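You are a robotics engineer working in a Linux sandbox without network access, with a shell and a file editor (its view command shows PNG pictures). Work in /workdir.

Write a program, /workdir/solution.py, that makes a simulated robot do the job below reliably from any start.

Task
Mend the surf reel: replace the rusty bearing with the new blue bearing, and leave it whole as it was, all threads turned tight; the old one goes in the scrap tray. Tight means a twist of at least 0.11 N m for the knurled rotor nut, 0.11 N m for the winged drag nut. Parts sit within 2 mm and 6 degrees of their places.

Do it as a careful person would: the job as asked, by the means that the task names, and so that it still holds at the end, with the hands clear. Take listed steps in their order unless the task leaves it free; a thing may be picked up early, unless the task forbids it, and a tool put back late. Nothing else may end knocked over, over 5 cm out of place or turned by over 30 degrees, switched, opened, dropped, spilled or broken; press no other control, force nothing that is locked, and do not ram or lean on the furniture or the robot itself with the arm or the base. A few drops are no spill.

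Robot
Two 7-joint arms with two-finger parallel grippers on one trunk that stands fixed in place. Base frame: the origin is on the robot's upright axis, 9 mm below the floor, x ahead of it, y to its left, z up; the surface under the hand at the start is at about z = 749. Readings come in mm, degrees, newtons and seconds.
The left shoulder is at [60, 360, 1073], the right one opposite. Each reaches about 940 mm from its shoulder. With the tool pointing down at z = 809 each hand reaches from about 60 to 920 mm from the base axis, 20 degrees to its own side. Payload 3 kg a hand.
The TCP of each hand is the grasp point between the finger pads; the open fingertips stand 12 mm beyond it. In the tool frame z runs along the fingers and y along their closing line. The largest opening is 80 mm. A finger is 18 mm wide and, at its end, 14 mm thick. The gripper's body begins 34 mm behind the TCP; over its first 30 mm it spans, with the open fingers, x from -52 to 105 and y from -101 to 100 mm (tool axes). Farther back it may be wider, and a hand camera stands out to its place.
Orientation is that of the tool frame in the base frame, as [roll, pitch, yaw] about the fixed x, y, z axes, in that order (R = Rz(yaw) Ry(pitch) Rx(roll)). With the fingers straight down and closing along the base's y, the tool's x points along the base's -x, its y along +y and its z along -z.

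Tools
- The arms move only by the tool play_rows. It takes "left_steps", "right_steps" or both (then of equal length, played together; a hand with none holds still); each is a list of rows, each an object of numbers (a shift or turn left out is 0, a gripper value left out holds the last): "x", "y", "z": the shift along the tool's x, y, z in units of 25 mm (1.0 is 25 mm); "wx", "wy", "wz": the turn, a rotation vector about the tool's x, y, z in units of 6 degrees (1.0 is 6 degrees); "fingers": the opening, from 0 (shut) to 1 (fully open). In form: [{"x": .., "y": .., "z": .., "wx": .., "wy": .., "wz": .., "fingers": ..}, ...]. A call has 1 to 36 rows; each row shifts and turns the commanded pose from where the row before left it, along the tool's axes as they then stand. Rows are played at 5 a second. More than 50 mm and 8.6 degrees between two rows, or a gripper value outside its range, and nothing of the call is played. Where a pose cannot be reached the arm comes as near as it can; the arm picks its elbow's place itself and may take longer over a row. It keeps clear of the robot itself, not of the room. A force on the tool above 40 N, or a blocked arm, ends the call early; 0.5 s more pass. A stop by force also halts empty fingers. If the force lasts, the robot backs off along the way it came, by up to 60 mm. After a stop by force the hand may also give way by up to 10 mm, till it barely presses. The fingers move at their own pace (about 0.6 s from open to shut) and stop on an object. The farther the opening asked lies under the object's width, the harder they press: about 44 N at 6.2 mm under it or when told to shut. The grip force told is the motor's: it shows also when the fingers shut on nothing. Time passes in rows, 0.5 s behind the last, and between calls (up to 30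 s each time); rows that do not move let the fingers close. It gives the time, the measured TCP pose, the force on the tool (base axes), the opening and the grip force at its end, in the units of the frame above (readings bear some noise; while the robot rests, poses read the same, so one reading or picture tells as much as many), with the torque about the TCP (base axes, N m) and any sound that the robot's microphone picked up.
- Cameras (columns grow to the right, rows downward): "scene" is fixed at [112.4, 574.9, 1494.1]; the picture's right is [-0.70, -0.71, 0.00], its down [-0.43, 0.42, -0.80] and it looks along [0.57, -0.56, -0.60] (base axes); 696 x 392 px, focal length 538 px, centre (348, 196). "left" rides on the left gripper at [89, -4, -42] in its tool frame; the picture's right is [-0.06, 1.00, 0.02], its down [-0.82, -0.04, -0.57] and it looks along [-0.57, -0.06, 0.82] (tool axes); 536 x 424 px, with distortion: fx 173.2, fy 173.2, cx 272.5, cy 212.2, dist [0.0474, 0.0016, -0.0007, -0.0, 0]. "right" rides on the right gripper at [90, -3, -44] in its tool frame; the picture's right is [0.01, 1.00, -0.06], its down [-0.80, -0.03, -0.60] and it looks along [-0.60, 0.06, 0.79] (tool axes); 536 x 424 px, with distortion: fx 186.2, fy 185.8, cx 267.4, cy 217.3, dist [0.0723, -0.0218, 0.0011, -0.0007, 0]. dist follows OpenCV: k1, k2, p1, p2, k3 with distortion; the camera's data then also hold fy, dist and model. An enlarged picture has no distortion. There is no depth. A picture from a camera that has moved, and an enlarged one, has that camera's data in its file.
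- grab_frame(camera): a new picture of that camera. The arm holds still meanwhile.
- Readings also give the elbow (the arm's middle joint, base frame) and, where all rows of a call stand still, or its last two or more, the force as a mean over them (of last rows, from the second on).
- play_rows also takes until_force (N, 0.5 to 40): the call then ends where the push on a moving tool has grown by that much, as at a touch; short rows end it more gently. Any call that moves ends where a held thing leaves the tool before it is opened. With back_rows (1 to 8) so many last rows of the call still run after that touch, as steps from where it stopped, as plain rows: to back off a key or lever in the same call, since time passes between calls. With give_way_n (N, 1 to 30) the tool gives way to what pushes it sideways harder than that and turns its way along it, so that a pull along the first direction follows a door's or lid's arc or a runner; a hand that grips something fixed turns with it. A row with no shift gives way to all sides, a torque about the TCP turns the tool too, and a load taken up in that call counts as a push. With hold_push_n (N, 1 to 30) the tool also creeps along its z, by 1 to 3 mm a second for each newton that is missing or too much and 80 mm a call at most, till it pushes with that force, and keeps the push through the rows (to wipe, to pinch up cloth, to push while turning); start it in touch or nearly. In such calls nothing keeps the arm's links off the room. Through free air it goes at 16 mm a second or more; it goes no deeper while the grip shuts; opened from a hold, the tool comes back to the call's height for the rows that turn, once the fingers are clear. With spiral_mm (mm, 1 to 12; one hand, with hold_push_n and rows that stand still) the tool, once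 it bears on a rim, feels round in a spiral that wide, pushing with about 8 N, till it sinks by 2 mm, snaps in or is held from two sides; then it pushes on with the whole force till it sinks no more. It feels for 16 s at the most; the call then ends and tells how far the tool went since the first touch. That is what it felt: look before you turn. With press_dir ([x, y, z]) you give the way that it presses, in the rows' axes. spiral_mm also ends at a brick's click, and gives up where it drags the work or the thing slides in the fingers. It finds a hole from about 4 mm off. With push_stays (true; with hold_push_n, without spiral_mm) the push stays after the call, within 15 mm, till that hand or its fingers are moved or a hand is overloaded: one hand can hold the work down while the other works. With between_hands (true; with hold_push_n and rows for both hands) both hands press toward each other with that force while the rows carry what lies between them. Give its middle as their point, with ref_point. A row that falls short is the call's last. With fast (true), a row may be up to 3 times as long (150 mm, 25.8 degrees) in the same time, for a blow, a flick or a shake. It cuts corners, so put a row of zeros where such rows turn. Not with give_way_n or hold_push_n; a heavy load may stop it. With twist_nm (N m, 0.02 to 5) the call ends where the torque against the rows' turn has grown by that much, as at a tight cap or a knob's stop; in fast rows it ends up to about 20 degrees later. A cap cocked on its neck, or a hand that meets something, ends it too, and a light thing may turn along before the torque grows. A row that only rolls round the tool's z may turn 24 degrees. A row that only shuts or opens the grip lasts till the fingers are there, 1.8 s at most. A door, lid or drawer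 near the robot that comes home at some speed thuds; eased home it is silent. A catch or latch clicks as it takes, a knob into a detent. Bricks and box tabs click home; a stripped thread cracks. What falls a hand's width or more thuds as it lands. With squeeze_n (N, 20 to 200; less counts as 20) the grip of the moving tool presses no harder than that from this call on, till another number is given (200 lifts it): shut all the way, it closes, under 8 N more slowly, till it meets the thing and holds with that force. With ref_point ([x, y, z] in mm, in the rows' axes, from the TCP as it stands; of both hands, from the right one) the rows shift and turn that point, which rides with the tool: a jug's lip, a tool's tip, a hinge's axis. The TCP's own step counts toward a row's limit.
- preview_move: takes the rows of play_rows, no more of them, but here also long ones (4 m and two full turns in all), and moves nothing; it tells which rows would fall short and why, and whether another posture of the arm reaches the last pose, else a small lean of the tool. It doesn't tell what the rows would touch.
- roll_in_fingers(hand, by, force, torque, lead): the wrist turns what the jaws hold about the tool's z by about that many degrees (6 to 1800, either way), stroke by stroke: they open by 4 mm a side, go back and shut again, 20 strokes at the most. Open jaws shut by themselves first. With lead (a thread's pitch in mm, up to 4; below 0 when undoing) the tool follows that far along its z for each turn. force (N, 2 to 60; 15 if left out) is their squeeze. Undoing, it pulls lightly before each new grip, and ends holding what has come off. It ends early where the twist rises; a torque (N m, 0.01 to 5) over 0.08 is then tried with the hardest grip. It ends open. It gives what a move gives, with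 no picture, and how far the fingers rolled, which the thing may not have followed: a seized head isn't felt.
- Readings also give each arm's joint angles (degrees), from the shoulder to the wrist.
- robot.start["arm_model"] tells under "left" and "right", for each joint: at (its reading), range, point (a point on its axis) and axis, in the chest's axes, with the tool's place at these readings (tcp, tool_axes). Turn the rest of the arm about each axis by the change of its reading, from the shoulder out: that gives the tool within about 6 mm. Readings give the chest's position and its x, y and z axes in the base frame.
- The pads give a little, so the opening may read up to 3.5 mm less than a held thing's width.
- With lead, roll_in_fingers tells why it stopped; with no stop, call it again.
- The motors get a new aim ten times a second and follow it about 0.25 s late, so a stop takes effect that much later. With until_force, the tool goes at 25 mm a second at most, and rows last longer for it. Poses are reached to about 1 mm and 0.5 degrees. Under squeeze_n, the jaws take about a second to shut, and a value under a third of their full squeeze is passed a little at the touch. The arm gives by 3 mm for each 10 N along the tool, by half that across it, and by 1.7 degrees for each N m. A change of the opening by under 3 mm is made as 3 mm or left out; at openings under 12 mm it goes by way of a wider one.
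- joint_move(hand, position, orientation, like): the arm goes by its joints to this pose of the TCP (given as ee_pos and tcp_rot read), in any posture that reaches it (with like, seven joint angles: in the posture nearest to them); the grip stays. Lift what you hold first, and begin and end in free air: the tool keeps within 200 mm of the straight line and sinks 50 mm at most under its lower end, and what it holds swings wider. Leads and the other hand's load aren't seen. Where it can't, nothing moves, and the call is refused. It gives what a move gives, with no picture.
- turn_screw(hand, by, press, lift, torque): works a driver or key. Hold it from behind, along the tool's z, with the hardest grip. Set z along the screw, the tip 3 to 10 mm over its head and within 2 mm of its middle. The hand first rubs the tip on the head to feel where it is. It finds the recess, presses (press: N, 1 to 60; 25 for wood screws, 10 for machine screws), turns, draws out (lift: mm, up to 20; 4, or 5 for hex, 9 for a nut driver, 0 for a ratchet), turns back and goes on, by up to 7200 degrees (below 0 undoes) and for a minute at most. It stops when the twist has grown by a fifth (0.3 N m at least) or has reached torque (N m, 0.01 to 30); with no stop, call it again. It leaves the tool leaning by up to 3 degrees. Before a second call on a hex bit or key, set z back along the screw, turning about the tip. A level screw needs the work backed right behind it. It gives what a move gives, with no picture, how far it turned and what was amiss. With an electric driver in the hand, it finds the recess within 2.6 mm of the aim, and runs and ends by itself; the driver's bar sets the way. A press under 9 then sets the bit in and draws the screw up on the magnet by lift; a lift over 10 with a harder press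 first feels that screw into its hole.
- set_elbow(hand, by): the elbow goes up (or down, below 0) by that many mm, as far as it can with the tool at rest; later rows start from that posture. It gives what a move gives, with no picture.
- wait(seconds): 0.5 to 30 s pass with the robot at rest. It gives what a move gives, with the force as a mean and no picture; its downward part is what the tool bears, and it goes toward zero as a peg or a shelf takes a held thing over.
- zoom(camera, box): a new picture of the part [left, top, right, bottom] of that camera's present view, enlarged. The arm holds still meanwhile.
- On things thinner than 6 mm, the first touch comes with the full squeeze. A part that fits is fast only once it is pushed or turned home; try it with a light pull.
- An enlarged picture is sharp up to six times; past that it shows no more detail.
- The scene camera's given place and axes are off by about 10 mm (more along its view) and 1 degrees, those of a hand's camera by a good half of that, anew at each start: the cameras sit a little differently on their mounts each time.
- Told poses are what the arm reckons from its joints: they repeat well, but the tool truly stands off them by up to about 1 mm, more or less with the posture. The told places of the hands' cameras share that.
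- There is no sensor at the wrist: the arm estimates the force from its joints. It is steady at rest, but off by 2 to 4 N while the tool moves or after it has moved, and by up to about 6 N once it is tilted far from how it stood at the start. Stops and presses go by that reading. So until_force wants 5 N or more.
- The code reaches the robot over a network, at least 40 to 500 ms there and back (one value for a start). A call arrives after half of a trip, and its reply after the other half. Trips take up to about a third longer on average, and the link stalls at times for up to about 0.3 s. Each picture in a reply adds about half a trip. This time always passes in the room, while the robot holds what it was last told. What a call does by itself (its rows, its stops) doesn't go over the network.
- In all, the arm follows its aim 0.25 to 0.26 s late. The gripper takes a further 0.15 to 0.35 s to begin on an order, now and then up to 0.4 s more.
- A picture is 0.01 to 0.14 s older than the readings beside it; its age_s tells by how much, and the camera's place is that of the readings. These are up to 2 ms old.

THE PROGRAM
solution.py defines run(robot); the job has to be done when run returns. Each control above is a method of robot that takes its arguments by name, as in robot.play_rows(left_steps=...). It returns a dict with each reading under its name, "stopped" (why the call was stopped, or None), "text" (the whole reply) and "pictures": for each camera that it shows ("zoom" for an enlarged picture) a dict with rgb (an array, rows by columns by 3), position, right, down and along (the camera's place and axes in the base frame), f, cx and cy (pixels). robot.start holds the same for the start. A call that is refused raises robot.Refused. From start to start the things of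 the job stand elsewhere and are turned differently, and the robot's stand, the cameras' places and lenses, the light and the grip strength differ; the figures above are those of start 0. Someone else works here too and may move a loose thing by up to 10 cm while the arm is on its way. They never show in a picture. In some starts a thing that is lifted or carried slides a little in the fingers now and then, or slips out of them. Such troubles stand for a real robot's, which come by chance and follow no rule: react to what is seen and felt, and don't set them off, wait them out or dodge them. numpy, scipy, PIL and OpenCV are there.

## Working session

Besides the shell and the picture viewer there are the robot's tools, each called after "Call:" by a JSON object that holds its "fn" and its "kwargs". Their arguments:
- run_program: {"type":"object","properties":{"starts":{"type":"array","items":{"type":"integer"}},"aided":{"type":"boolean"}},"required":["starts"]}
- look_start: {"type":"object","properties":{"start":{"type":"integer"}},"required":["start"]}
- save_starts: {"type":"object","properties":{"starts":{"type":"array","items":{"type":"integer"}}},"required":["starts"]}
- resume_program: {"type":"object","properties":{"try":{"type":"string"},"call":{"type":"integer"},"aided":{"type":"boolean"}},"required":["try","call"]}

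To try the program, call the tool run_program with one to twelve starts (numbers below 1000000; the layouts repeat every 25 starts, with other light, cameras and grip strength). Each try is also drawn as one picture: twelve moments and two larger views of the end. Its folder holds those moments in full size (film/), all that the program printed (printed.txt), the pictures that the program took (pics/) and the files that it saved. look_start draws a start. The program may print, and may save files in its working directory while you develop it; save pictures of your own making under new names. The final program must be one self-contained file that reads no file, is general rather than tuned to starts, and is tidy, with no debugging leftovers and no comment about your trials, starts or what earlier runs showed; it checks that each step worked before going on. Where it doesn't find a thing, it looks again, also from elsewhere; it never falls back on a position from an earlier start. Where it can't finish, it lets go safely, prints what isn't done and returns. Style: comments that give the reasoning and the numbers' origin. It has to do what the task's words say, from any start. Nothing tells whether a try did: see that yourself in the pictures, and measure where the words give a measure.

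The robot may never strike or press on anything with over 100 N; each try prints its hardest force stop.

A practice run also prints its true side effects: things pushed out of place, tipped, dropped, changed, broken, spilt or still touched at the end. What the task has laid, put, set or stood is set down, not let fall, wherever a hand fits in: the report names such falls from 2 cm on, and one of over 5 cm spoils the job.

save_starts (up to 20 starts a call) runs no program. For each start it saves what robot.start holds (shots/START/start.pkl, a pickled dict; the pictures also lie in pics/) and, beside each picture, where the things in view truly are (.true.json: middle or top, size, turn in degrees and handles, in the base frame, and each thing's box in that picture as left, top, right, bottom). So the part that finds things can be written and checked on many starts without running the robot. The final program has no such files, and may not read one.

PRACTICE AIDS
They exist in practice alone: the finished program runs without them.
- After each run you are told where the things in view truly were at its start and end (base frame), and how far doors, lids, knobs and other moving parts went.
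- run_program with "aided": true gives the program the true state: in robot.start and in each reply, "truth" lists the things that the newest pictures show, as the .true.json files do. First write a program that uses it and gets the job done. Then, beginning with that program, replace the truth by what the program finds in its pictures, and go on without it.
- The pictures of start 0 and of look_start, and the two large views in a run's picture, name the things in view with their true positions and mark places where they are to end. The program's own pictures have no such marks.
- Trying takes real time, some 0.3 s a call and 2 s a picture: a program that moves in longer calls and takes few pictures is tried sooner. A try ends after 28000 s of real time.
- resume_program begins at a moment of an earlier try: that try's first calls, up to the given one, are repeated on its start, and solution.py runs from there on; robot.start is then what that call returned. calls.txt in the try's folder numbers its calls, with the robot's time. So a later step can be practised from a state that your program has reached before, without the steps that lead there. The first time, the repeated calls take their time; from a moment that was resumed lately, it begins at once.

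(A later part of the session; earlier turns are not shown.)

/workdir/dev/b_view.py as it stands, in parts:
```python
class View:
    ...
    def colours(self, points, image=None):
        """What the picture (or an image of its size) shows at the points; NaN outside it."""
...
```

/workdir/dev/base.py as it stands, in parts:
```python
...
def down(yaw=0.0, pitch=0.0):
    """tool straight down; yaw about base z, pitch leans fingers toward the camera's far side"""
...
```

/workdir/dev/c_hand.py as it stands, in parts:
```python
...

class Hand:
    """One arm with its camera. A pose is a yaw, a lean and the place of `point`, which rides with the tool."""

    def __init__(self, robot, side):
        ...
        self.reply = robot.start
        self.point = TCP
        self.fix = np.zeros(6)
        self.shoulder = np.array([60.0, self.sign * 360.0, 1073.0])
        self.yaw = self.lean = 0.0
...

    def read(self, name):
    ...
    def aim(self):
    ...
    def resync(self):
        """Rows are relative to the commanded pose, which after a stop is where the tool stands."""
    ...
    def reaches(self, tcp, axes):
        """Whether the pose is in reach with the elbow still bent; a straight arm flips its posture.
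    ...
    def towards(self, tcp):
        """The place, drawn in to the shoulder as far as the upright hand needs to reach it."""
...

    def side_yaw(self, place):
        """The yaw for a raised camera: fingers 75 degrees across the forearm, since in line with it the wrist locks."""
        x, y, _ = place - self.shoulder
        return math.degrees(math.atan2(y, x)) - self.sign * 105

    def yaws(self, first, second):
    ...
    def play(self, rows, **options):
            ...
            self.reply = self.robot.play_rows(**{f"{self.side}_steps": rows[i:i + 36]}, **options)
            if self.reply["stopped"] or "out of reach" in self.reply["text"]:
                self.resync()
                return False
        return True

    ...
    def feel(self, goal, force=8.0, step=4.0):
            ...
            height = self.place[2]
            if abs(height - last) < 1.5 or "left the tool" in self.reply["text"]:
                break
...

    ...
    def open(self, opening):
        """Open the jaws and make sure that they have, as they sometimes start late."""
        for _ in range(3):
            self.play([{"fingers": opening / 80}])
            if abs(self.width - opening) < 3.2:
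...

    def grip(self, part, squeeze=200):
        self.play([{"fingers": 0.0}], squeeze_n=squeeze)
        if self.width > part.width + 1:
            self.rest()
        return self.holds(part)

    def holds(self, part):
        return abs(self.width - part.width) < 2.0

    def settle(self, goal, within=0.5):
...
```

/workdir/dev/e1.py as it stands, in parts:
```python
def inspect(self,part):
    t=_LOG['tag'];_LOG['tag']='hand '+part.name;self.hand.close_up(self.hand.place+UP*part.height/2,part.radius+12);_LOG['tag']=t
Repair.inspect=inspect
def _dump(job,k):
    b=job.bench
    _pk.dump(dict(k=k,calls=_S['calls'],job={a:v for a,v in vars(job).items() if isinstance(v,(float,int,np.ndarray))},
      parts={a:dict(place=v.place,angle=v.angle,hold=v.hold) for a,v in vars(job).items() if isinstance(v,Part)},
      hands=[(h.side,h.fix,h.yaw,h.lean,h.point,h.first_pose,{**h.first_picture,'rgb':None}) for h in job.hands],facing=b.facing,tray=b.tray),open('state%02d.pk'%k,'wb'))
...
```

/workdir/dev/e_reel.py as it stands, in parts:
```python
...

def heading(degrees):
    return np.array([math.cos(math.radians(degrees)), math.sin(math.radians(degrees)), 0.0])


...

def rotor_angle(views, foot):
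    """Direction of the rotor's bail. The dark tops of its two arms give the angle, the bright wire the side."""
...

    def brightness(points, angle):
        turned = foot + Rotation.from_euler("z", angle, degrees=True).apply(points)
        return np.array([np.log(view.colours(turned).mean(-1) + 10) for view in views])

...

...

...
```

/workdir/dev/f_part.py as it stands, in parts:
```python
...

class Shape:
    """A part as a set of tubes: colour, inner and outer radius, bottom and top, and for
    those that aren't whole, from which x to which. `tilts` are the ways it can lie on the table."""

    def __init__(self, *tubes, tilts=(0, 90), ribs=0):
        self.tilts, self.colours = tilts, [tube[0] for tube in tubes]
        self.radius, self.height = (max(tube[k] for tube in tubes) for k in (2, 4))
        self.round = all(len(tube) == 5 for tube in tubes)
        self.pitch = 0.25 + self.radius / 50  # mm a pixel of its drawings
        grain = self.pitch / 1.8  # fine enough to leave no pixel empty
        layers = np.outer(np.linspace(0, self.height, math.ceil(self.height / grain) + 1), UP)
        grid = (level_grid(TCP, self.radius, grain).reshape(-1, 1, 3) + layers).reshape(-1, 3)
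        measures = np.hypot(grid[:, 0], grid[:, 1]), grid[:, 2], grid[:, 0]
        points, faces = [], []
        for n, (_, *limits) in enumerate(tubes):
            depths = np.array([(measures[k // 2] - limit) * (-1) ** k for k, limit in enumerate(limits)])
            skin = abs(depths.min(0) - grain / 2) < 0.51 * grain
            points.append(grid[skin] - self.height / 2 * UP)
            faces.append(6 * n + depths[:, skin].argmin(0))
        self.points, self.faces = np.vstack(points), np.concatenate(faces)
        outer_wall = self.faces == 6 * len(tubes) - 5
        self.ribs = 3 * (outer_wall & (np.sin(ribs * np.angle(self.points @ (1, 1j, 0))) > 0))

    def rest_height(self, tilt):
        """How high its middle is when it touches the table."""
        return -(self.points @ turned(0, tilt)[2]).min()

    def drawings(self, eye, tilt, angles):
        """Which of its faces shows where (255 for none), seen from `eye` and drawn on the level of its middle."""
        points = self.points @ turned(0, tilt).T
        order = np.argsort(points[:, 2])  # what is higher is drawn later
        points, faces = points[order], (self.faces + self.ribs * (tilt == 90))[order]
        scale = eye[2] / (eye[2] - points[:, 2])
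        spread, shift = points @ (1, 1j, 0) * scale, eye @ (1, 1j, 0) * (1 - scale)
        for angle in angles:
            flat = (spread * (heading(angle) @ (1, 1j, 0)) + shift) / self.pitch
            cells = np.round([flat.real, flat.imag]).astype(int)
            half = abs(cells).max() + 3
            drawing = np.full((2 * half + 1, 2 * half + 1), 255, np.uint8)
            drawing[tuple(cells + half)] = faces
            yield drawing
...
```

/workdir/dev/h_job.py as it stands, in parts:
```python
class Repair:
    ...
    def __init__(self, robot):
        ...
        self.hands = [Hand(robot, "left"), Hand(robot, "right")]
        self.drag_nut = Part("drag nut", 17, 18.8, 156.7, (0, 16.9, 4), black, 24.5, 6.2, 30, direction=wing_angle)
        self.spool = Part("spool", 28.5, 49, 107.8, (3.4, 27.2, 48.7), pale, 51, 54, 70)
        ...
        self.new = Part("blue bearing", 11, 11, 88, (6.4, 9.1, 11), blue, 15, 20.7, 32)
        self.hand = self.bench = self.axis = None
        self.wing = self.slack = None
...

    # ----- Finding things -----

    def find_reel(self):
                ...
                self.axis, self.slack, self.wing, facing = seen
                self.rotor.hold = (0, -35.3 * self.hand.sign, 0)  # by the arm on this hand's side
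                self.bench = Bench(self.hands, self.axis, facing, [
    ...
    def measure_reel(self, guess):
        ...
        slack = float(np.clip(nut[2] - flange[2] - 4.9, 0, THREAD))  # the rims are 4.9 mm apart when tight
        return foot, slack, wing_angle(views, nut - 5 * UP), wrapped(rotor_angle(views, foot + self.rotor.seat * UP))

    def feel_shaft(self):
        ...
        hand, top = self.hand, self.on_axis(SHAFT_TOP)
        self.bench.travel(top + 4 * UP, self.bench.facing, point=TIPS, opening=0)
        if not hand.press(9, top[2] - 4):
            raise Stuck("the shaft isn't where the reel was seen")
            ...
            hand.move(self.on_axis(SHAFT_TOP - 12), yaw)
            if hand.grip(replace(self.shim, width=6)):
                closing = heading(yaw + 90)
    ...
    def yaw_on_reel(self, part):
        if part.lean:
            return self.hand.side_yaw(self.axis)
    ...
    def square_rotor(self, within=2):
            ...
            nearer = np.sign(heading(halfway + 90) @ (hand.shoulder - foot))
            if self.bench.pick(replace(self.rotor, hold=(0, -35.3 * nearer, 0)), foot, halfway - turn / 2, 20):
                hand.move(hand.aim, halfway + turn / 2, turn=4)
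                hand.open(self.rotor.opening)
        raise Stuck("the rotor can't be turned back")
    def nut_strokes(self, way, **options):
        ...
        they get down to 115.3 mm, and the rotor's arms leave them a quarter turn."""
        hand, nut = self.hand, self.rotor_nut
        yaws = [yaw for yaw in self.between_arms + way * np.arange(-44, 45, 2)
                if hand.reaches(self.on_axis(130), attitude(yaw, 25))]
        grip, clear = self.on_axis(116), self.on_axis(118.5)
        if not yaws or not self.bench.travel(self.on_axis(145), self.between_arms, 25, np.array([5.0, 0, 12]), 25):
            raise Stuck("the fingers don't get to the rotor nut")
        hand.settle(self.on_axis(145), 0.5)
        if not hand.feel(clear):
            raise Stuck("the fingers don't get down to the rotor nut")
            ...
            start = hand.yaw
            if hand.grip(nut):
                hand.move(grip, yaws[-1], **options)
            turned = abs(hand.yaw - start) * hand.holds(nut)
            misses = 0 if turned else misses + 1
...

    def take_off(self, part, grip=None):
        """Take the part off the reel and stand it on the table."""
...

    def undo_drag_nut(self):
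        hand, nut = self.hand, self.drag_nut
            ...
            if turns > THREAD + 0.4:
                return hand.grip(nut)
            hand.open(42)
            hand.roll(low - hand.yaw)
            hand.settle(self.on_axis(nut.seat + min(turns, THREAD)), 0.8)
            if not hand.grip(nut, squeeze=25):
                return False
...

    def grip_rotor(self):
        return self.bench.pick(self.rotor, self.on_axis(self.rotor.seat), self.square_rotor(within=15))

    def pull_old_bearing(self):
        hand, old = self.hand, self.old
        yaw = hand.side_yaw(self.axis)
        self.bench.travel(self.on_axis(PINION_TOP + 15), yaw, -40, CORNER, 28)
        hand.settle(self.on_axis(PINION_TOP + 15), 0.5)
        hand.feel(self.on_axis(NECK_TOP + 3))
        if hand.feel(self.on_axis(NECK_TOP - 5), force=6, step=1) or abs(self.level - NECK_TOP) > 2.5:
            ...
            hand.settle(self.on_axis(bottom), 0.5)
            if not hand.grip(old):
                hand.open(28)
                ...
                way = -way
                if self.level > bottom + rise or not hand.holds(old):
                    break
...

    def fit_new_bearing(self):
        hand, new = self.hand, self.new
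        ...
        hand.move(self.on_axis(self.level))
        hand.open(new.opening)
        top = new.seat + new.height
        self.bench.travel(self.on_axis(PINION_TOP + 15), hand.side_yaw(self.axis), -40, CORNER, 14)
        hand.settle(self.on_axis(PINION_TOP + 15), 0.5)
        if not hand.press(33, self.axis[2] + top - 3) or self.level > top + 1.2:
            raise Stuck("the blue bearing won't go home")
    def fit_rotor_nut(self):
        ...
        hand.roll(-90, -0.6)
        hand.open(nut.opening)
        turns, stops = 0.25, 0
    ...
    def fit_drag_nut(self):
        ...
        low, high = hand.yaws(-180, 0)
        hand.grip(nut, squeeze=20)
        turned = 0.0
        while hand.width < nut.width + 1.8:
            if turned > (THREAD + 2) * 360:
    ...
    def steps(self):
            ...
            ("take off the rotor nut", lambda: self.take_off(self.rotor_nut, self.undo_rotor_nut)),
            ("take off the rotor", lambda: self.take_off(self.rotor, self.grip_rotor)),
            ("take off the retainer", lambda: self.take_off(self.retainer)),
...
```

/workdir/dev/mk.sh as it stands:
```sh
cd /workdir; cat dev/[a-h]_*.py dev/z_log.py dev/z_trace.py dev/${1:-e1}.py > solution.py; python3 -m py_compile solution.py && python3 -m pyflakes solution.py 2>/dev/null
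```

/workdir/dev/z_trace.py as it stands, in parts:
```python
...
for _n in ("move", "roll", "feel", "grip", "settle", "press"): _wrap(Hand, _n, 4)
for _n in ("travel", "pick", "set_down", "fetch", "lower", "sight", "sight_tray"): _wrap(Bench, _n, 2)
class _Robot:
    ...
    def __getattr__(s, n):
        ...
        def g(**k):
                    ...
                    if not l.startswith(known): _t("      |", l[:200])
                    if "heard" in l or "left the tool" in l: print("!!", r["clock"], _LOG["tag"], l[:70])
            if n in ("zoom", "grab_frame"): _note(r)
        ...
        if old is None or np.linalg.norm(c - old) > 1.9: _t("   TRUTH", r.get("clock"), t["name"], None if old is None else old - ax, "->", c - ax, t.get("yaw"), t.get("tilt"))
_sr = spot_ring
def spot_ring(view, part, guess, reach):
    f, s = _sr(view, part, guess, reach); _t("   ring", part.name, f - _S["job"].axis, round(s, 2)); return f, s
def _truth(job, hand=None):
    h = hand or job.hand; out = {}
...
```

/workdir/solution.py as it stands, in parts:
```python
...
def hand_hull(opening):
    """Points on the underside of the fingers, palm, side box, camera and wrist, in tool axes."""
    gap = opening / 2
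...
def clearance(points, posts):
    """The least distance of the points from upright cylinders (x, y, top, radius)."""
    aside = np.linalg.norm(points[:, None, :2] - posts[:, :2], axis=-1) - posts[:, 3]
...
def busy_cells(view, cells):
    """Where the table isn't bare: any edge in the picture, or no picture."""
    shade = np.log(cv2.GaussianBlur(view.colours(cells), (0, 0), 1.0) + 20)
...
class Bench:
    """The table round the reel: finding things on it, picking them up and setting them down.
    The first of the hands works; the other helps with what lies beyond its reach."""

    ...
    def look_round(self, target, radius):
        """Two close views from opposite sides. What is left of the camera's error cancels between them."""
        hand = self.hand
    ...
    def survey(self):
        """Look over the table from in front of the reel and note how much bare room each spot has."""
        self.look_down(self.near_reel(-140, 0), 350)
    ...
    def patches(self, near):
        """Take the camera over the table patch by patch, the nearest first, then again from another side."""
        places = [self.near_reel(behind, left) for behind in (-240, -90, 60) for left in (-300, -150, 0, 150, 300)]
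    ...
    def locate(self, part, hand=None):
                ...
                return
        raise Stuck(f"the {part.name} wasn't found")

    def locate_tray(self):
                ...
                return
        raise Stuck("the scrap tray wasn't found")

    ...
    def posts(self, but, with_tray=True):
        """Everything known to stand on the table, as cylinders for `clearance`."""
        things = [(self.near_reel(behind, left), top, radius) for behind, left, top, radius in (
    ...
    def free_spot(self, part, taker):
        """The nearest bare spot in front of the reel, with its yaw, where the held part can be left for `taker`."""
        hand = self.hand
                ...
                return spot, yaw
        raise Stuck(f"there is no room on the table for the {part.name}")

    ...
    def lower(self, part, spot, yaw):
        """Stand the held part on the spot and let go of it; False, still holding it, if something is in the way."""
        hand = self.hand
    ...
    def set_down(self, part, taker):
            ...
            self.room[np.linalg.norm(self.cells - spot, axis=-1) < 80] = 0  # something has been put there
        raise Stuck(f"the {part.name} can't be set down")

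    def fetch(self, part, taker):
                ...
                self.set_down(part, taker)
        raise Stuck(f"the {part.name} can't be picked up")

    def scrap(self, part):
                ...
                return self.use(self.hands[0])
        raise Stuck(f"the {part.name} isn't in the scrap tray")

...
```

```bash
cd /workdir && cat > dev/a_head.py <<'E'
import math
from contextlib import suppress
from dataclasses import dataclass, replace
from itertools import product

import cv2
import numpy as np
from scipy.optimize import least_squares
from scipy.spatial.transform import Rotation

UP = np.array([0.0, 0.0, 1.0])
UPRIGHT, ON_EDGE, UPSIDE_DOWN = (0, 0), (90, 0), (180, 0)  # ways to lie: tilt, and spin about the own axis

# Points of the hand, in tool axes.
TCP = np.zeros(3)
TIPS = np.array([0.0, 0.0, 12.0])
CORNER = np.array([-9.0, 0.0, 12.0])  # the fingertips' lowest edge when the camera's side is raised
CAMERA = np.array([89.0, 0.0, -42.0])

# Heights on the reel, in mm above the table.
NECK_TOP = 91.0
PINION_TOP = 121.0
FLANGE_RIM = 156.0
SHAFT_TOP = 166.0
CRUISE = 190.0  # clears the whole reel
ROTOR_ARM = 36.0  # from the axis to the middle of either arm
THREAD = 6.0  # both threads are six turns of 1 mm
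TRIES = 4


class Stuck(Exception):
    """A step failed and trying it again didn't help."""


class Slipped(Exception):
    """The part that was being carried has left the fingers."""


@dataclass(frozen=True)
class Grip:
    foot: tuple  # where the part's foot then is, in tool axes
    width: float  # what the jaws read on it
    opening: float  # enough to pass over it, not enough to meet its neighbours
    lean: float = 0.0


@dataclass(eq=False)
class Part:
    name: str
    seat: float  # height of its foot on the reel
    grip: Grip  # for taking it off and putting it on
    waist: tuple  # where else it can be gripped, however it lies: height, width, distance from its axis
    shape: "Shape"
    place: np.ndarray = None  # its foot, as last known, while it is on the table
    angle: float = 0.0  # which way it points there
    lie: tuple = UPRIGHT

    def placed(self, points):
        """Points given from its middle, where they are on the table."""
        return self.place + self.shape.rest_height(self.lie) * UP + points @ turned(self.angle, *self.lie).T


def wrapped(degrees, period=360):
    return (degrees + period / 2) % period - period / 2


def heading(degrees):
    return np.array([math.cos(math.radians(degrees)), math.sin(math.radians(degrees)), 0.0])


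def at_height(place, z):
    return np.array([place[0], place[1], z])


def turned(angle, tilt, spin=0.0):
    """Axes of a thing that is spun about its own axis and tilted toward the direction `angle`."""
    return Rotation.from_euler("ZYZ", [angle, tilt, spin], degrees=True).as_matrix()


def attitude(yaw, lean=0.0):
    """Tool axes for fingers pointing down. At yaw 0 the camera is on the robot's side;
    a positive lean lowers the camera's side, a negative one raises it."""
    return turned(yaw, -lean) @ np.diag([-1.0, 1.0, -1.0])


E
python3 - <<'E'
import re
def sub(s,a,b,n=1):
    assert s.count(a)>=1,a
    return s.replace(a,b) if n==0 else s.replace(a,b,n)
s=open('dev/c_hand.py').read()
s=s[s.index("class Hand:"):]
s=sub(s,"        self.point = TCP\n        self.fix","        self.point = TCP\n        self.load = None  # the grip in which it carries a part\n        self.fix")
s=sub(s,'''            if self.reply["stopped"] or "out of reach" in self.reply["text"]:
                self.resync()
                return False
''','''            short = self.reply["stopped"] or "out of reach" in self.reply["text"]
            slipped = self.load and self.width < self.load.width - 4
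            if short or slipped:
                self.resync()
                if slipped:
                    self.load = None
                    raise Slipped
                return False
''')
s=sub(s,''' < 1.5 or "left the tool" in self.reply["text"]:''',''' < 1.5:''')
s=sub(s,'''        for _ in range(3):
            self.play([{"fingers": opening / 80}])''','''        self.load = None
        for _ in range(3):
            self.play([{"fingers": opening / 80}])''')
s=sub(s,'''    def grip(self, part, squeeze=200):
        self.play([{"fingers": 0.0}], squeeze_n=squeeze)
        if self.width > part.width + 1:
            self.rest()
        return self.holds(part)

    def holds(self, part):
        return abs(self.width - part.width) < 2.0
''','''    def grip(self, width, squeeze=200):
        self.play([{"fingers": 0.0}], squeeze_n=squeeze)
        if self.width > width + 1:
            self.rest()
        return self.holds(width)

    def holds(self, width):
        return abs(self.width - width) < 2.0
''')
s=sub(s,'''    def side_yaw(self, place):
        """The yaw for a raised camera: fingers 75 degrees across the forearm, since in line with it the wrist locks."""
        x, y, _ = place - self.shoulder
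        return math.degrees(math.atan2(y, x)) - self.sign * 105
''','''    def outward(self, place):
        x, y, _ = place - self.shoulder
        return math.degrees(math.atan2(y, x))

    def side_yaw(self, place):
        """The yaw for a raised camera: fingers 75 degrees across the forearm, since in line with it the wrist locks."""
        return self.outward(place) - self.sign * 105
''')
open('dev/c_hand.py','w').write(s)

s=open('dev/e_reel.py').read()
s=s[:s.index("def heading")]+s[s.index("def rotor_angle"):]
s=sub(s,'''        turned = foot + Rotation.from_euler("z", angle, degrees=True).apply(points)
        return np.array([np.log(view.colours(turned).mean(-1) + 10) for view in views])''','''        return np.array([np.log(view.colours(foot + points @ turned(angle, 0).T).mean(-1) + 10) for view in views])''')
open('dev/e_reel.py','w').write(s)

s=open('dev/f_part.py').read()
s=s[:s.index("class Shape:")]+'''class Shape:
    """A part as a set of tubes: colour, inner and outer radius, bottom and top, and for
    those that aren't whole, from which x to which. `lies` are the ways it comes to rest on a table."""

    def __init__(self, *tubes, lies=(UPRIGHT, ON_EDGE), ribs=0):
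        self.lies, self.colours = lies, [tube[0] for tube in tubes]
        self.radius, self.height = (max(tube[k] for tube in tubes) for k in (2, 4))
        self.round = all(len(tube) == 5 for tube in tubes)
        self.pitch = max(0.5, self.radius / 35)  # mm a pixel of its drawings
        grain = self.pitch / 1.8  # fine enough to leave no pixel empty
        layers = np.outer(np.linspace(0, self.height, math.ceil(self.height / grain) + 1), UP)
        grid = (level_grid(TCP, self.radius, grain).reshape(-1, 1, 3) + layers).reshape(-1, 3)
        measures = np.hypot(grid[:, 0], grid[:, 1]), grid[:, 2], grid[:, 0]
        points, faces = [], []
        for n, (_, *limits) in enumerate(tubes):
            depths = np.array([(measures[k // 2] - limit) * (-1) ** k for k, limit in enumerate(limits)])
            skin = abs(depths.min(0) - grain / 2) < 0.51 * grain
            points.append(grid[skin] - self.height / 2 * UP)
            faces.append(6 * n + depths[:, skin].argmin(0))
        self.points, self.faces = np.vstack(points), np.concatenate(faces)
        outer_wall = self.faces == 6 * len(tubes) - 5
        self.ribs = 3 * (outer_wall & (np.sin(ribs * np.angle(self.points @ (1, 1j, 0))) > 0))

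    def rest_height(self, lie):
        """How high its middle is when it touches the table."""
        return -(self.points @ turned(0, *lie)[2]).min()

    def drawings(self, eye, lie, angles):
        """Which of its faces shows where (255 for none), seen from `eye` and drawn on the level of its middle."""
        points = self.points @ turned(0, *lie).T
        order = np.argsort(points[:, 2])  # what is higher is drawn later
        points, faces = points[order], (self.faces + self.ribs * (lie == ON_EDGE))[order]
        scale = eye[2] / (eye[2] - points[:, 2])
        spread, shift = points @ (1, 1j, 0) * scale, eye @ (1, 1j, 0) * (1 - scale)
        for angle in np.radians(angles):
            flat = (spread * np.exp(1j * angle) + shift) / self.pitch
            cells = np.round([flat.real, flat.imag]).astype(int)
            half = abs(cells).max() + 3
            drawing = np.full((2 * half + 1, 2 * half + 1), 255, np.uint8)
            drawing[tuple(cells + half)] = faces
            yield drawing

    def matches(self, view, guess, reach, lie, angles):
        """For each angle, how well the picture shows it within `reach` of the guess (0 to 1), and where.
        Its lines must be there both along and across it, or any straight edge would pass for a ring on edge."""
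        middle = self.rest_height(lie) * UP
        places = level_grid(guess, reach + self.radius + self.height / 2 + 2, self.pitch)
        image = view.colours(places + middle)
        edges = edge_field(np.log(image + 20), 0.03)
        shares = np.moveaxis(cv2.GaussianBlur(image, (0, 0), 0.8) + 4, -1, 0) / (np.median(view.rgb) + 4)
        tints = [colour(*shares) for colour in self.colours]
        in_reach = abs(places - guess).max(-1) < reach
        for angle, drawing in zip(angles, self.drawings(view.eye - guess - middle, lie, angles)):
            lines = edge_field((drawing[..., None] == np.unique(drawing)).astype(np.float32), 0.4)
            across = (lines * np.exp(-2j * math.radians(angle))).real > 0
            fits = [np.maximum(summed(edges.real, some.real) + summed(edges.imag, some.imag), 0) / abs(some).sum()
                    for some in lines * abs(lines) * [across, ~across]]
            colour = sum(summed(tint, drawing // 6 == n) for n, tint in enumerate(tints)) / (drawing < 255).sum()
            score = np.sqrt(fits[0] * fits[1]) * colour ** 2 * in_reach
            i, j = np.unravel_index(score.argmax(), score.shape)
            peak = np.s_[max(i - 3, 0):i + 4, max(j - 3, 0):j + 4]
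            weights = np.maximum(score[peak] - 0.8 * score[i, j], 1e-12)
            yield score[i, j], *np.tensordot(weights, places[peak], 2) / weights.sum()

    def spot(self, views, guess, reach, lies=None):
        """How it lies and points by all the views, and each view's score and place for that."""
        def best(lie, angles, guesses, within):
            angles = [0] if self.round and lie[0] % 180 == 0 else angles
            found = np.array([list(self.matches(*each, within, lie, angles)) for each in zip(views, guesses)])
            k = found[..., 0].sum(0).argmax()
            return lie, float(angles[k]), found[:, k, 0], found[:, k, 1:]

        def refined(lie):
            _, angle, _, places = best(lie, range(0, 360, 12), [guess] * len(views), reach)
            return best(lie, angle + np.arange(-7, 8), places, 4)

        return max(map(refined, lies or self.lies), key=lambda found: found[2].sum())


def spot_tray(view, guess, reach):
    """Corners of the yellow tray (100 by 80 mm, its rim 22 mm up), or None."""
    grid = level_grid(guess, reach, 2)
    mask = yellow(*np.moveaxis(view.colours(grid + 20 * UP) + 4, -1, 0)) > 0.95
    mask = cv2.morphologyEx(mask.astype(np.uint8), cv2.MORPH_CLOSE, np.ones((3, 3)))
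    for outline in cv2.findContours(mask, cv2.RETR_EXTERNAL, cv2.CHAIN_APPROX_SIMPLE)[0]:
        box = cv2.minAreaRect(outline)
        if abs(2 * np.sort(box[1]) - (80, 100)).sum() < 35 and cv2.contourArea(outline) > 0.7 * np.prod(box[1]):
            return np.array([grid[0, 0] + (2 * i, 2 * j, 0) for j, i in cv2.boxPoints(box)])
    return None


'''
open('dev/f_part.py','w').write(s)
E
cat > dev/g_bench.py <<'E'
def hand_hull(opening):
    """Points on the underside of the fingers, palm, side box, camera and wrist, in tool axes."""
    gap = opening / 2
    slabs = [(-9, 9, gap, gap + 14, 12), (-12, 12, gap, gap + 26, -15), (-34, 34, 0, 101, -34),
             (-52, -34, 0, 45, -40), (34, 105, 0, 26, -36), (-55, 55, 0, 55, -130)]
    return np.array([(x, side * y, z) for x0, x1, y0, y1, z in slabs for side in (1, -1)
                     for x in np.linspace(x0, x1, 2 + int((x1 - x0) / 15))
                     for y in np.linspace(y0, y1, 2 + int((y1 - y0) / 15))])


def clearance(points, posts):
    """The least distance of the points from upright cylinders (x, y, top, radius)."""
    aside = np.linalg.norm(points[:, None, :2] - posts[:, :2], axis=-1) - posts[:, 3]
    return np.maximum(aside, points[:, None, 2] - posts[:, 2]).min()


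def busy_cells(view, cells):
    """Where the table isn't bare: any edge in the picture, or no picture."""
    shade = np.log(cv2.GaussianBlur(view.colours(cells), (0, 0), 1.0) + 20)
    edges = np.hypot(*np.gradient(shade, axis=(0, 1))).max(-1)
    return ~(edges < max(0.028, 5 * np.nanpercentile(edges, 25)))


class Bench:
    """The table round the reel: finding things on it, picking them up and setting them down.
    The first of the hands works; the other helps with what lies beyond its reach."""

    def __init__(self, hands, axis, facing, parts):
        self.hands, self.hand = hands, hands[0]
        self.axis, self.facing, self.parts = axis, facing, parts
        self.tray = self.held = None
        self.cells = self.room = None

    def near_reel(self, behind, left):
        return self.axis + behind * heading(self.facing) + left * heading(self.facing + 90)

    def posts(self, but):
        """Everything known to stand on the table, as cylinders for `clearance`."""
        things = [(self.near_reel(behind, left) + top * UP, radius) for behind, left, top, radius in (
            (0, 0, 140, 41), (0, 0, 176, 28), (55, 0, 80, 25), (97, 0, 112, 22),  # rotor, spool, stem, post
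            (45, 58, 45, 21), (5, 0, 6, 53), (65, 0, 6, 53))]  # crank, base plate
        for part in self.parts:
            if part.place is not None and part is not but:
                points = part.placed(part.shape.points) - part.place
                things.append((part.place + points[:, 2].max() * UP, np.hypot(*points.T[:2]).max()))
        if self.tray is not None:
            rim = np.linspace(self.tray, np.roll(self.tray, 1, axis=0), 9).reshape(-1, 3)
            things += [(point + 22 * UP, 6) for point in 0.9 * rim + 0.1 * self.tray.mean(0)]
        return np.array([(*top, radius) for top, radius in things])

    # ----- Moving -----

    def use(self, hand):
        if hand is not self.hand:
            self.rise()
            self.hand.stand_aside()
            self.hand = hand

    def hand_for(self, place, rather=None):
        tcp = at_height(place, self.axis[2] + CRUISE + 12)
        able = [hand for hand in (rather or self.hands[0], *self.hands) if hand.reaches(tcp, attitude(0))]
        return able[0] if able else min(self.hands, key=lambda hand: np.linalg.norm(tcp - hand.shoulder))

    def rise(self):
        hand = self.hand
        hand.move(at_height(hand.aim, max(hand.aim[2], self.axis[2] + CRUISE)))

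    def travel(self, goal, yaw, lean=0.0, point=None, opening=None):
        """Up, across above the reel, and down to the goal; False if it doesn't get there."""
        hand = self.hand
        point = hand.point if point is None else np.array(point, float)
        cruise = self.axis[2] + CRUISE
        above = at_height(goal, max(goal[2], cruise)) - attitude(yaw, lean) @ point
        for _ in range(3):
            hand.point = TCP  # a straight line of the TCP stays in reach, one of the point may not
            top = at_height(hand.aim, max(hand.aim[2], cruise - (hand.axes @ point)[2]))
            legs = [(top, hand.yaw, hand.lean)] * 2 if top[2] > hand.aim[2] + 1 else []
            if abs(lean - hand.lean) > 10:  # turning while it leans would take the wrist out of reach
                legs += [(top, hand.yaw, 0), (above, yaw, 0)]
            arrived = hand.follow(legs + [(above, yaw, lean)])
            hand.point = point
            if arrived:
                if opening is not None:
                    hand.open(opening)
                return goal[2] >= cruise or hand.feel(goal, force=12, step=5)
        return False

    # ----- Looking -----

    def look_down(self, place, height, yaw=0.0):
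        return self.travel(self.hand.towards(place + height * UP), yaw, point=TIPS)

    def look_round(self, target, radius, side=0):
        """Two close views from opposite sides. What is left of the camera's error cancels between them."""
        hand, views = self.hand, []
        for yaw in sorted(hand.yaws(side - 180, side), key=lambda yaw: abs(yaw - hand.yaw)):
            self.look_down(target, max(128, self.axis[2] + CRUISE - target[2]), yaw)
            views.append(hand.close_up(target, radius))
        return views

    def survey(self):
        """Look over the table from in front of the reel and note how much bare room each spot has."""
        self.look_down(self.near_reel(-140, 0), 350)
        view = self.hand.picture()
        self.cells = level_grid(self.axis, 400, 2.5)
        bare = ~busy_cells(view, self.cells)
        self.room = 2.5 * cv2.distanceTransform(bare.astype(np.uint8), cv2.DIST_L2, 5)
        return view

    def patches(self, near):
        """Take the camera over the table patch by patch, the nearest first, then again from another side."""
        places = [self.near_reel(*offset) for offset in product((-240, -90, 60), range(-450, 451, 150))]
        for yaw in (0, -90):
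            for place in sorted(places, key=lambda place: np.linalg.norm(place - near)):
                if self.look_down(place, 260, yaw * self.hand.sign):
                    yield place

    def sight(self, part, guess, hand):
        """Take a close look at the guess and note how the part lies if it is there."""
        guess, shape, posts = at_height(guess, self.axis[2]), part.shape, self.posts(part)
        self.use(self.hand_for(guess, hand))

        def unhidden(side):
            eyes = np.outer((1, -1), heading(side * self.hand.sign)) * CAMERA[0] + (CRUISE + 54) * UP
            return min(clearance(guess + np.linspace(0.1 * eyes, eyes, 12).reshape(-1, 3), posts), shape.radius)

        views = self.look_round(guess + shape.height / 2 * UP, shape.radius + 28, max((0, 45, 90), key=unhidden))
        lie, angle, scores, (one, other) = shape.spot(views, guess, 28)
        if scores.min() < 0.2 or scores.mean() < 0.3:
            return False
        raised = 0.0
        if self.hand.fix.any():  # calibrated views differ only where it lies higher, as on the base plate
            base = views[1].eye - views[0].eye
            share = (one - other) @ base / (base @ base)
            raised = share * (views[0].eye[2] - guess[2] - shape.height / 2)
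            if not -4 < raised < 12 or np.linalg.norm(one - other - share * base) > 4:
                return False
        part.place, part.angle, part.lie = (one + other) / 2 + raised * (raised > 2.8) * UP, angle, lie
        return True

    def locate(self, part, hand=None):
        if part.place is not None and self.sight(part, part.place, hand):
            return
        tried = [other.place for other in self.parts if other is not part and other.place is not None]
        for patch in self.patches(self.near_reel(-60, 0) if part.place is None else part.place):
            view = self.hand.close_up(patch, 110)
            found = [part.shape.spot([view], tile, 52)[2:] for tile in level_grid(patch, 50, 50)[::2, ::2].reshape(4, 3)]
            for (score,), (guess,) in sorted(found, key=lambda each: -each[0][0]):
                doubts = sum(np.linalg.norm(guess - place) < 12 for place in tried)
                if score > 0.22 + 0.15 * doubts:
                    if self.sight(part, guess, hand):
                        return
                    tried.append(guess)
        raise Stuck(f"the {part.name} wasn't found")

    def locate_tray(self):
        if self.sight_tray(spot_tray(self.survey(), self.axis, 450) if self.tray is None else self.tray):
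            return
        for patch in self.patches(self.axis):
            if self.sight_tray(spot_tray(self.hand.picture(), patch, 250)):
                return
        raise Stuck("the scrap tray wasn't found")

    def sight_tray(self, corners):
        if corners is None:
            return False
        self.look_down(corners.mean(0), 220)
        self.tray = spot_tray(self.hand.picture(), corners.mean(0), 200)
        return self.tray is not None

    # ----- Choosing a grip -----

    def usual_grips(self, part):
        low, high = self.hand.yaws(-180, 90)
        if part.grip.lean:
            yaws = self.hand.side_yaw(part.place) + np.array([0, 15, -15, 30, -30])
        else:
            yaws = wrapped(part.angle) + np.arange(-360, 361, 15 if part.shape.round else 180)
            yaws = sorted((yaw for yaw in yaws if low <= yaw <= high), key=abs)
        return [(yaw, part.grip) for yaw in yaws]

    def waist_grips(self, part):
        """Grips for a part that has fallen over or lies hemmed in. The hand is upright, or leans by 24 degrees,
        which is as far as the camera clears the table; tipping back from there stands the part up."""
        hand, shape, tilt = self.hand, part.shape, part.lie[0]
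        height, width, offset = part.waist
        waist = max(part.placed(np.array([(0, y, height - shape.height / 2) for y in (offset, -offset)])),
                    key=lambda point: point[2])
        low, high = hand.yaws(-180, 90)
        step = 180 if not shape.round else 90 if tilt % 180 else 15
        for turn, lean in product(range(-360, 361, step), (24, 0)):
            yaw = wrapped(part.angle) + turn
            by_faces = tilt % 180 and turn % 180
            rights = turn % 360 == 180 or UPSIDE_DOWN not in shape.lies and shape.round or tilt == 180
            if not low <= yaw <= high or lean and (abs(yaw - hand.outward(waist)) > 125
                                                   or by_faces or tilt and not rights):
                continue
            axes, across = attitude(yaw, lean), shape.height if by_faces else width
            tcp = waist - 6 * axes[:, 2]  # any deeper and the palm meets the spool
            tcp[2] = max(tcp[2], part.place[2] + 0.8 - (hand_hull(0) @ axes[2]).min())
            yield yaw, Grip(tuple(axes.T @ (part.place - tcp)), across, across + 11, lean)

    def roominess(self, foot, yaw, grip, posts):
        """Merit of a grip by the room that it leaves the hand; far below 0 where the hand would meet something."""
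        free = clearance(foot + (hand_hull(grip.opening) - grip.foot) @ attitude(yaw, grip.lean).T, posts)
        beside = foot - self.cells[0, 0] + np.outer((1, -1), heading(yaw + 90)) * (grip.opening / 2 + 17)
        i, j = np.clip(np.round(beside[:, :2] / 2.5).astype(int), 0, len(self.room) - 1).T
        return min(free, 15) - 40 * (free < 0) + min(*self.room[i, j], 5) / 2

    def best_grip(self, part, failed):
        """The usual grip if there is room for it, else one that stands the part up, else one that gets it out."""
        posts = self.posts(part)
        usual = [] if part.lie[0] else self.usual_grips(part)
        choices = [(30 - n / 8, *each) for n, each in enumerate(usual)]
        choices += [(grip.lean * (part.lie[0] > 0) * 0.7, yaw, grip) for yaw, grip in self.waist_grips(part)]

        def merit(choice):
            liking, yaw, grip = choice
            failures = sum(abs(yaw - other) < 25 for other, lean in failed if lean == grip.lean)
            return liking + self.roominess(part.place, yaw, grip, posts) - 18 * failures

        return max(choices, key=merit)[1:]

    def free_spot(self, part, taker, yaw, lean):
        """The nearest bare spot in front of the reel, with its yaw, where the held part can be left for `taker`."""
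        hand = self.hand
        spots, room = self.cells[::4, ::4].reshape(-1, 3), self.room[::4, ::4].ravel()
        ahead = (self.axis - spots) @ heading(self.facing)
        needs = max(part.shape.radius, part.grip.opening / 2 + 14) + 10
        spots = spots[(room > needs) & (ahead > 100) & (ahead < 290)]
        posts, hull = self.posts(part), hand_hull(hand.load.opening)
        for spot in spots[np.argsort(np.linalg.norm(spots - self.near_reel(-120, 40 * taker.sign), axis=1))]:
            yaw = hand.side_yaw(spot) if lean < -5 else yaw
            axes = attitude(yaw, lean)
            tcp = spot - axes @ hand.point
            if (hand.reaches(tcp + CRUISE * UP, axes) and hand.reaches(tcp, axes) and self.hand_for(spot, taker) is taker
                    and clearance(spot[None], posts) > needs + 12 and clearance(tcp + hull @ axes.T, posts) > 12):
                return spot, yaw
        raise Stuck(f"there is no room on the table for the {part.name}")

    # ----- Handling -----

    def pick(self, part, foot, yaw, grip=None, squeeze=200):
        """Grip the part whose foot is there; the hand's point is then that foot."""
        hand, grip = self.hand, grip or part.grip
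        fingertips = ((hand_hull(0) - grip.foot) @ attitude(0, grip.lean)[2]).min()
        above = foot + UP * (np.ptp(part.shape.points @ turned(0, *part.lie)[2]) + 5 - fingertips)
        if not self.travel(above, yaw, grip.lean, grip.foot, grip.opening):
            return False
        hand.settle(above, 0.6)
        if not hand.feel(foot, force=10) and hand.place[2] > foot[2] + 1.5:
            return False
        hand.settle(foot, 0.6)
        if not hand.grip(grip.width, squeeze):
            hand.open(grip.opening)
            return False
        # The jaws centre it between them; along them it stays where it stood.
        hand.point = np.where((1, 0, 1), hand.axes.T @ (foot - hand.tcp), hand.point)
        self.held, hand.load = part, grip
        return True

    def lower(self, part, spot, yaw, lean=0.0):
        """Stand the held part on the spot and let go of it; False, still holding it, if something is in the way."""
        hand = self.hand
        if self.travel(spot + 12 * UP, yaw, lean):
            hand.feel(spot - UP, force=8, step=2)
        if hand.place[2] > spot[2] + 8:
            return False
        part.place, part.angle = spot, yaw
        hand.open(hand.load.opening)
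        return True

    def set_down(self, part, taker, yaw=0.0, lean=None):
        lean = self.hand.lean if lean is None else lean
        for _ in range(TRIES):
            spot, yaw = self.free_spot(part, taker, yaw, lean)
            if self.lower(part, spot, yaw, lean):
                return
            self.room[np.linalg.norm(self.cells - spot, axis=-1) < 80] = 0  # something has been put there
        raise Stuck(f"the {part.name} can't be set down")

    def stand_up(self, part, taker):
        """Set the part, just gripped by its waist, down in the open and as nearly upright as the table lets the
        hand lean; it tips the rest of the way. From an upright grip, only turn it to suit a leaning one."""
        hand, tilt = self.hand, part.lie[0]
        if hand.load.lean == 0:
            yaw = hand.sign * wrapped(hand.sign * (hand.yaw - part.angle) - 225) if tilt % 180 else 0.0
            return self.set_down(part, taker, np.clip(yaw, *hand.yaws(-180, 90)))
        body = (part.placed(part.shape.points) - hand.tcp) @ hand.axes
        for lean in range(max(24 - tilt, -60), 25):
            up = attitude(0, lean)[2]
            lowest = min((body @ up).min(), (hand_hull(0) @ up).min() - 2)
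            if (body @ up).min() - lowest < 8:
                break
        self.rise()
        hand.point = body.mean(0) + up * (lowest - body.mean(0) @ up)
        self.set_down(part, taker, -45 * hand.sign, lean)

    def fetch(self, part, taker):
        """Get the part into the taker's usual grip; if it lies too far off, the other hand brings it nearer."""
        failed = []
        for _ in range(3 * TRIES):
            self.locate(part, taker)
            yaw, grip = self.best_grip(part, failed)
            ready = grip is part.grip and self.hand is taker
            if not ready:
                self.survey()
            with suppress(Slipped):
                if not self.pick(part, part.place, yaw, grip):
                    failed.append((yaw, grip.lean))
                    if len(failed) == 2:
                        self.take_stock(part)
                elif ready:
                    return
                elif grip is part.grip:
                    self.set_down(part, taker)
                else:
                    self.stand_up(part, taker)
        raise Stuck(f"the {part.name} can't be picked up")

    def take_stock(self, but):
        """Find everything anew, as something may have been moved into the hand's way."""
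        for part in self.parts:
            if part.place is not None and part is not but:
                self.locate(part)
        self.locate_tray()
        self.survey()

    def scrap(self, part):
        for _ in range(TRIES):
            self.locate(part)
            self.locate_tray()
            if cv2.pointPolygonTest(self.tray[:, :2].astype(np.float32), tuple(part.place[:2]), True) > 3:
                return self.use(self.hands[0])
            floor = self.tray.mean(0) + 4 * UP
            hand = self.hand_for(floor)
            self.fetch(part, hand)
            posts = self.posts(part)
            yaw, _ = max(self.usual_grips(part), key=lambda each: round(self.roominess(floor, *each, posts) / 4))
            with suppress(Slipped):
                if not self.lower(part, floor, yaw):
                    self.set_down(part, hand)
        raise Stuck(f"the {part.name} isn't in the scrap tray")


E
```

```text
(no output)
```

```bash
cd /workdir && cat > dev/ed.py <<'E'
class Ed:
    def __init__(s,f): s.f='/workdir/dev/'+f; s.t=open(s.f).read()
    def __enter__(s): return s
    def __exit__(s,e,*a):
        if e is None: open(s.f,'w').write(s.t)
    def __call__(s,a,b,n=1):
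        assert s.t.count(a)>=1 and (n==0 or s.t.count(a)==n),(s.t.count(a),a); s.t=s.t.replace(a,b)
    def span(s,a,b,new):
        i=s.t.index(a); j=s.t.index(b,i+1); s.t=s.t[:i]+new+s.t[j:]
E
python3 - <<'E'
exec(open('/workdir/dev/ed.py').read())
with Ed('g_bench.py') as e:
    e.span("        hand, views = self.hand, []","    def survey",'''        hand = self.hand
        first, second = sorted(hand.yaws(side - 180, side), key=lambda yaw: abs(yaw - hand.yaw))
        self.look_down(target, max(128, self.axis[2] + CRUISE - target[2]), first)
        view = hand.close_up(target, radius)
        hand.roll(second - hand.yaw)
        return [view, hand.close_up(target, radius)]

''')
    e("min(free, 15) - 40 * (free < 0)","min(15, free, 8 * free - 16)")
with Ed('h_job.py') as e:
    e.span("        self.drag_nut = Part","        self.hand = self.bench",'''        self.drag_nut = Part("drag nut", 156.7, Grip((0, 0, 24.5), 6.2, 30), (2.3, 32.3, 0), Shape(
            (black, 4, 16.7, 0, 4.6), (black, 0, 15.5, 4.6, 18.8, -3.5, 3.5), lies=((0, 90), (133, 0), UPSIDE_DOWN)))
        self.spool = Part("spool", 107.8, Grip((0, 0, 51), 54, 70), (20, 55.5, 0), Shape(
            (orange, 25.5, 27.5, 0, 27), (orange, 3.5, 25.5, 24, 27), (teal, 3.5, 24, 27, 45.3),
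            (pale, 3.5, 27, 45.3, 49), lies=(UPRIGHT, (93, 0), UPSIDE_DOWN)))
        self.shim = Part("shim", 127, Grip((0, 0, 12.7), 20.5, 30), (2.5, 20.5, 0), Shape((red, 3.5, 10.5, 0, 5)))
        self.gear = Part("clicker gear", 121, Grip((0, 0, 12.8), 14.2, 24), (3, 14.5, 0), Shape(
            (pale, 3.4, 7.4, 0, 6), ribs=18))
        self.rotor_nut = Part("rotor nut", 106, Grip((0, 0, 21), 19.1, 27), (8, 19.8, 0), Shape(
            (yellow, 5.5, 7.5, 0, 4), (yellow, 5.5, 10.2, 4, 13), ribs=20, lies=(UPRIGHT, ON_EDGE, UPSIDE_DOWN)))
        self.rotor = Part("rotor", 84, Grip((0, ROTOR_ARM, 59), 7, 16), (35, 7, ROTOR_ARM), Shape(
            (black, 17, 23, 0, 17), (black, 5.5, 23, 17, 22), (black, 23, 33.5, 4, 10, -5, 5),
            (black, 33, 37, 10, 56, -5, 5), (pale, 37.7, 38.7, 53, 56, 0, 40),
            lies=(UPRIGHT, (73, 0), (73, 35), (73, -35))))
        self.retainer = Part("retainer", 91, Grip((-7.7, 0, 14.5), 32.3, 43, -35), (5, 32, 0), Shape(
            (pale, 11.5, 15.9, 0, 10), (pale, 6, 11.5, 8, 10), lies=(UPRIGHT, ON_EDGE, UPSIDE_DOWN)))
        self.old = Part("rusty bearing", 88, Grip((0, 0, 15), 20.7, 32), (5.5, 21, 0), Shape((rusty, 5.3, 10.5, 0, 11)))
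        self.new = replace(self.old, name="blue bearing", shape=Shape(
            (pale, 5.5, 6.6, 0, 11), (blue, 6.6, 9.1, 0, 11), (pale, 9.1, 10.6, 0, 11)))
''')
    e('''    # ----- Finding things -----
''','''    def by_arm(self, side):
        """The grip on the rotor's arm to the hand's left (+1) or right (-1)."""
        return replace(self.rotor.grip, foot=(0, -side * ROTOR_ARM, self.rotor.grip.foot[2]))

    def approach(self, height, yaw, lean, point, opening):
        if not self.bench.travel(self.on_axis(height), yaw, lean, point, opening):
            raise Stuck("the fingers don't get to the reel")
        self.hand.settle(self.on_axis(height))

    # ----- Finding things -----
''')
    e("self.rotor.hold = (0, -35.3 * self.hand.sign, 0)  # by the arm on this hand's side","self.rotor.grip = self.by_arm(self.hand.sign)")
    e("        return foot, slack, wing_angle(views, nut - 5 * UP), wrapped(","        shape = self.drag_nut.shape\n        wing = shape.spot(views, nut - 4.6 * UP, 3, shape.lies[:1])[1] % 180\n        return foot, slack, wing, wrapped(")
    e("        self.bench.travel(top + 4 * UP, self.bench.facing, point=TIPS, opening=0)\n","        self.approach(SHAFT_TOP + 4, self.bench.facing, 0, TIPS, 0)\n")
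    e("hand.grip(replace(self.shim, width=6))","hand.grip(6)")
    e("        if part.lean:","        if part.grip.lean:")
    e("self.bench.pick(replace(self.rotor, hold=(0, -35.3 * nearer, 0)), foot, halfway - turn / 2, 20):\n                hand.move(hand.aim, halfway + turn / 2, turn=4)",
      "self.bench.pick(self.rotor, foot, halfway - turn / 2, self.by_arm(nearer), 20):\n                with suppress(Slipped):\n                    hand.move(hand.aim, halfway + turn / 2, turn=4)")
    e("self.rotor.opening","self.rotor.grip.opening")
    e('''        if not yaws or not self.bench.travel(self.on_axis(145), self.between_arms, 25, np.array([5.0, 0, 12]), 25):
            raise Stuck("the fingers don't get to the rotor nut")
        hand.settle(self.on_axis(145), 0.5)
        if not hand.feel(clear):''','''        self.approach(145, self.between_arms, 25, (5, 0, 12), 25)
        if not yaws or not hand.feel(clear):''')
    e("hand, nut = self.hand, self.rotor_nut\n        yaws","hand, width = self.hand, self.rotor_nut.grip.width\n        yaws")
    e("            if hand.grip(nut):","            if hand.grip(width):")
    e("* hand.holds(nut)","* hand.holds(width)")
    e.span("    def take_off","    def undo_drag_nut",'''    def take_off(self, part, loosen=None):
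        """Take the part off the reel and stand it on the table."""
        self.bench.survey()
        slipped = False
        for _ in range(TRIES):
            try:
                if loosen() if loosen else self.bench.pick(part, self.on_axis(part.seat), self.yaw_on_reel(part)):
                    self.lift_off(part)
                    return self.bench.set_down(part, self.hand)
                if slipped:  # and not back down the shaft
                    return self.bench.locate(part)
            except Slipped:
                slipped = True
                self.hand.open(part.grip.opening)
        raise Stuck(f"the {part.name} won't come off")

    def lift_off(self, part):
        """Draw the gripped part up off the shaft. Where it binds, a twist frees it; pushing it back would wedge it."""
        hand = self.hand
        self.bench.held, hand.load = part, part.grip
        above, yaw, lean = at_height(hand.place, self.axis[2] + SHAFT_TOP + 6), hand.yaw, hand.lean
        for twist in (10, -10) * 3:
            if hand.move(above, yaw, lean, step=5, until_force=12):
                return
            hand.move(at_height(above, hand.place[2] + 2), yaw + twist, lean, turn=4)
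        raise Stuck(f"the {part.name} is jammed on the shaft")

''')
    e("                return hand.grip(nut)\n","                self.slack, self.wing = THREAD, 0  # as it stands if it slips back onto the shaft\n                return hand.grip(nut.grip.width)\n")
    e("hand.grip(nut, squeeze=25)","hand.grip(nut.grip.width, squeeze=25)")
    e.span("    def grip_rotor","    def pull_old",'''    def ease_rotor(self):
        """Lifted by one arm, the rotor binds on the retainer and takes it along, unless it is twisted meanwhile."""
        yaw, seat = self.square_rotor(within=15), self.rotor.seat
        return self.bench.pick(self.rotor, self.on_axis(seat), yaw) and self.hand.follow(
            [(self.on_axis(seat + rise), yaw + twist, 0) for rise, twist in ((3, 12), (7, -12), (11, 12), (14, 0))],
            turn=4)

''')
    e("self.grip_rotor","self.ease_rotor")
    e('''        self.bench.travel(self.on_axis(PINION_TOP + 15), yaw, -40, CORNER, 28)
        hand.settle(self.on_axis(PINION_TOP + 15), 0.5)
''','''        self.approach(PINION_TOP + 15, yaw, -40, CORNER, 28)
''')
    e("hand.grip(old)","hand.grip(old.grip.width)");e("hand.holds(old)","hand.holds(old.grip.width)")
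    e('''                    break
        return True
''','''                    break
        return hand.holds(old.grip.width)
''')
    e.span("        hand = self.hand\n        rests_at","    def fit_new",'''        hand = self.hand
        rests_at = rests_at or part.seat
        above = self.on_axis(SHAFT_TOP + 3)
        for _ in range(TRIES + 1):
            self.bench.fetch(part, hand)
            yaw = self.yaw_on_reel(part)
            try:
                if self.bench.travel(above, yaw, part.grip.lean):
                    hand.settle(above)
                    if hand.feel(self.on_axis(max(SHAFT_TOP - 6, rests_at - 1.2)), force=6, step=1.5):
                        hand.feel(self.on_axis(rests_at - 1.2))
                if self.level > rests_at + 1.5:
                    self.lift_off(part)
                    self.bench.set_down(part, hand)
            except Slipped:  # perhaps down the shaft
                hand.open(part.grip.opening)
                self.bench.pick(part, self.on_axis(rests_at), yaw)
            if hand.load:
                part.place = hand.load = None
                return
        raise Stuck(f"the {part.name} won't go on")

    def refit(self, part):
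        self.put_on(part)
        self.hand.open(part.grip.opening)

''')
    e("hand.open(new.opening)","hand.open(new.grip.opening)");e("new.height","new.shape.height")
    e('''        self.bench.travel(self.on_axis(PINION_TOP + 15), hand.side_yaw(self.axis), -40, CORNER, 14)
        hand.settle(self.on_axis(PINION_TOP + 15), 0.5)
''','''        self.approach(PINION_TOP + 15, hand.side_yaw(self.axis), -40, CORNER, 14)
''')
    e("hand.press(33,","hand.press(32,")
    e("hand.open(nut.opening)","hand.open(nut.grip.opening)")
    e("hand.grip(nut, squeeze=20)","hand.grip(nut.grip.width, squeeze=20)",2);e("< nut.width + 1.8","< nut.grip.width + 1.8")
with Ed('z_trace.py') as e:
    e.span("_sr = spot_ring","def _truth",'''_sr = Shape.spot
def _spot(self, views, *a):
    r = _sr(self, views, *a); ax = _S["job"].axis; _t("   spot", r[0], r[1], *r[2].round(2), *(r[3] - (0 if ax is None else ax))[:2, :2]); return r
Shape.spot = _spot
''')
    e('"sight", "sight_tray")','"sight", "sight_tray", "stand_up")')
    e('''if "heard" in l or "left the tool" in l:''','''if "heard" in l or "left the tool" in l or "passed its limit" in l or "out of reach" in l:''')
with Ed('e1.py') as e:
    e.span("def inspect","def _dump","");e(",hold=v.hold",",lie=v.lie")
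E
sh dev/mk.sh; grep -n "\.lean\b" dev/h_job.py; grep -n "self.bench.use\|locate(part)" dev/h_job.py
```

```text
119:        if part.grip.lean:
198:        above, yaw, lean = at_height(hand.place, self.axis[2] + SHAFT_TOP + 6), hand.yaw, hand.lean
275:                if self.bench.travel(above, yaw, part.grip.lean):
188:                    return self.bench.locate(part)
```

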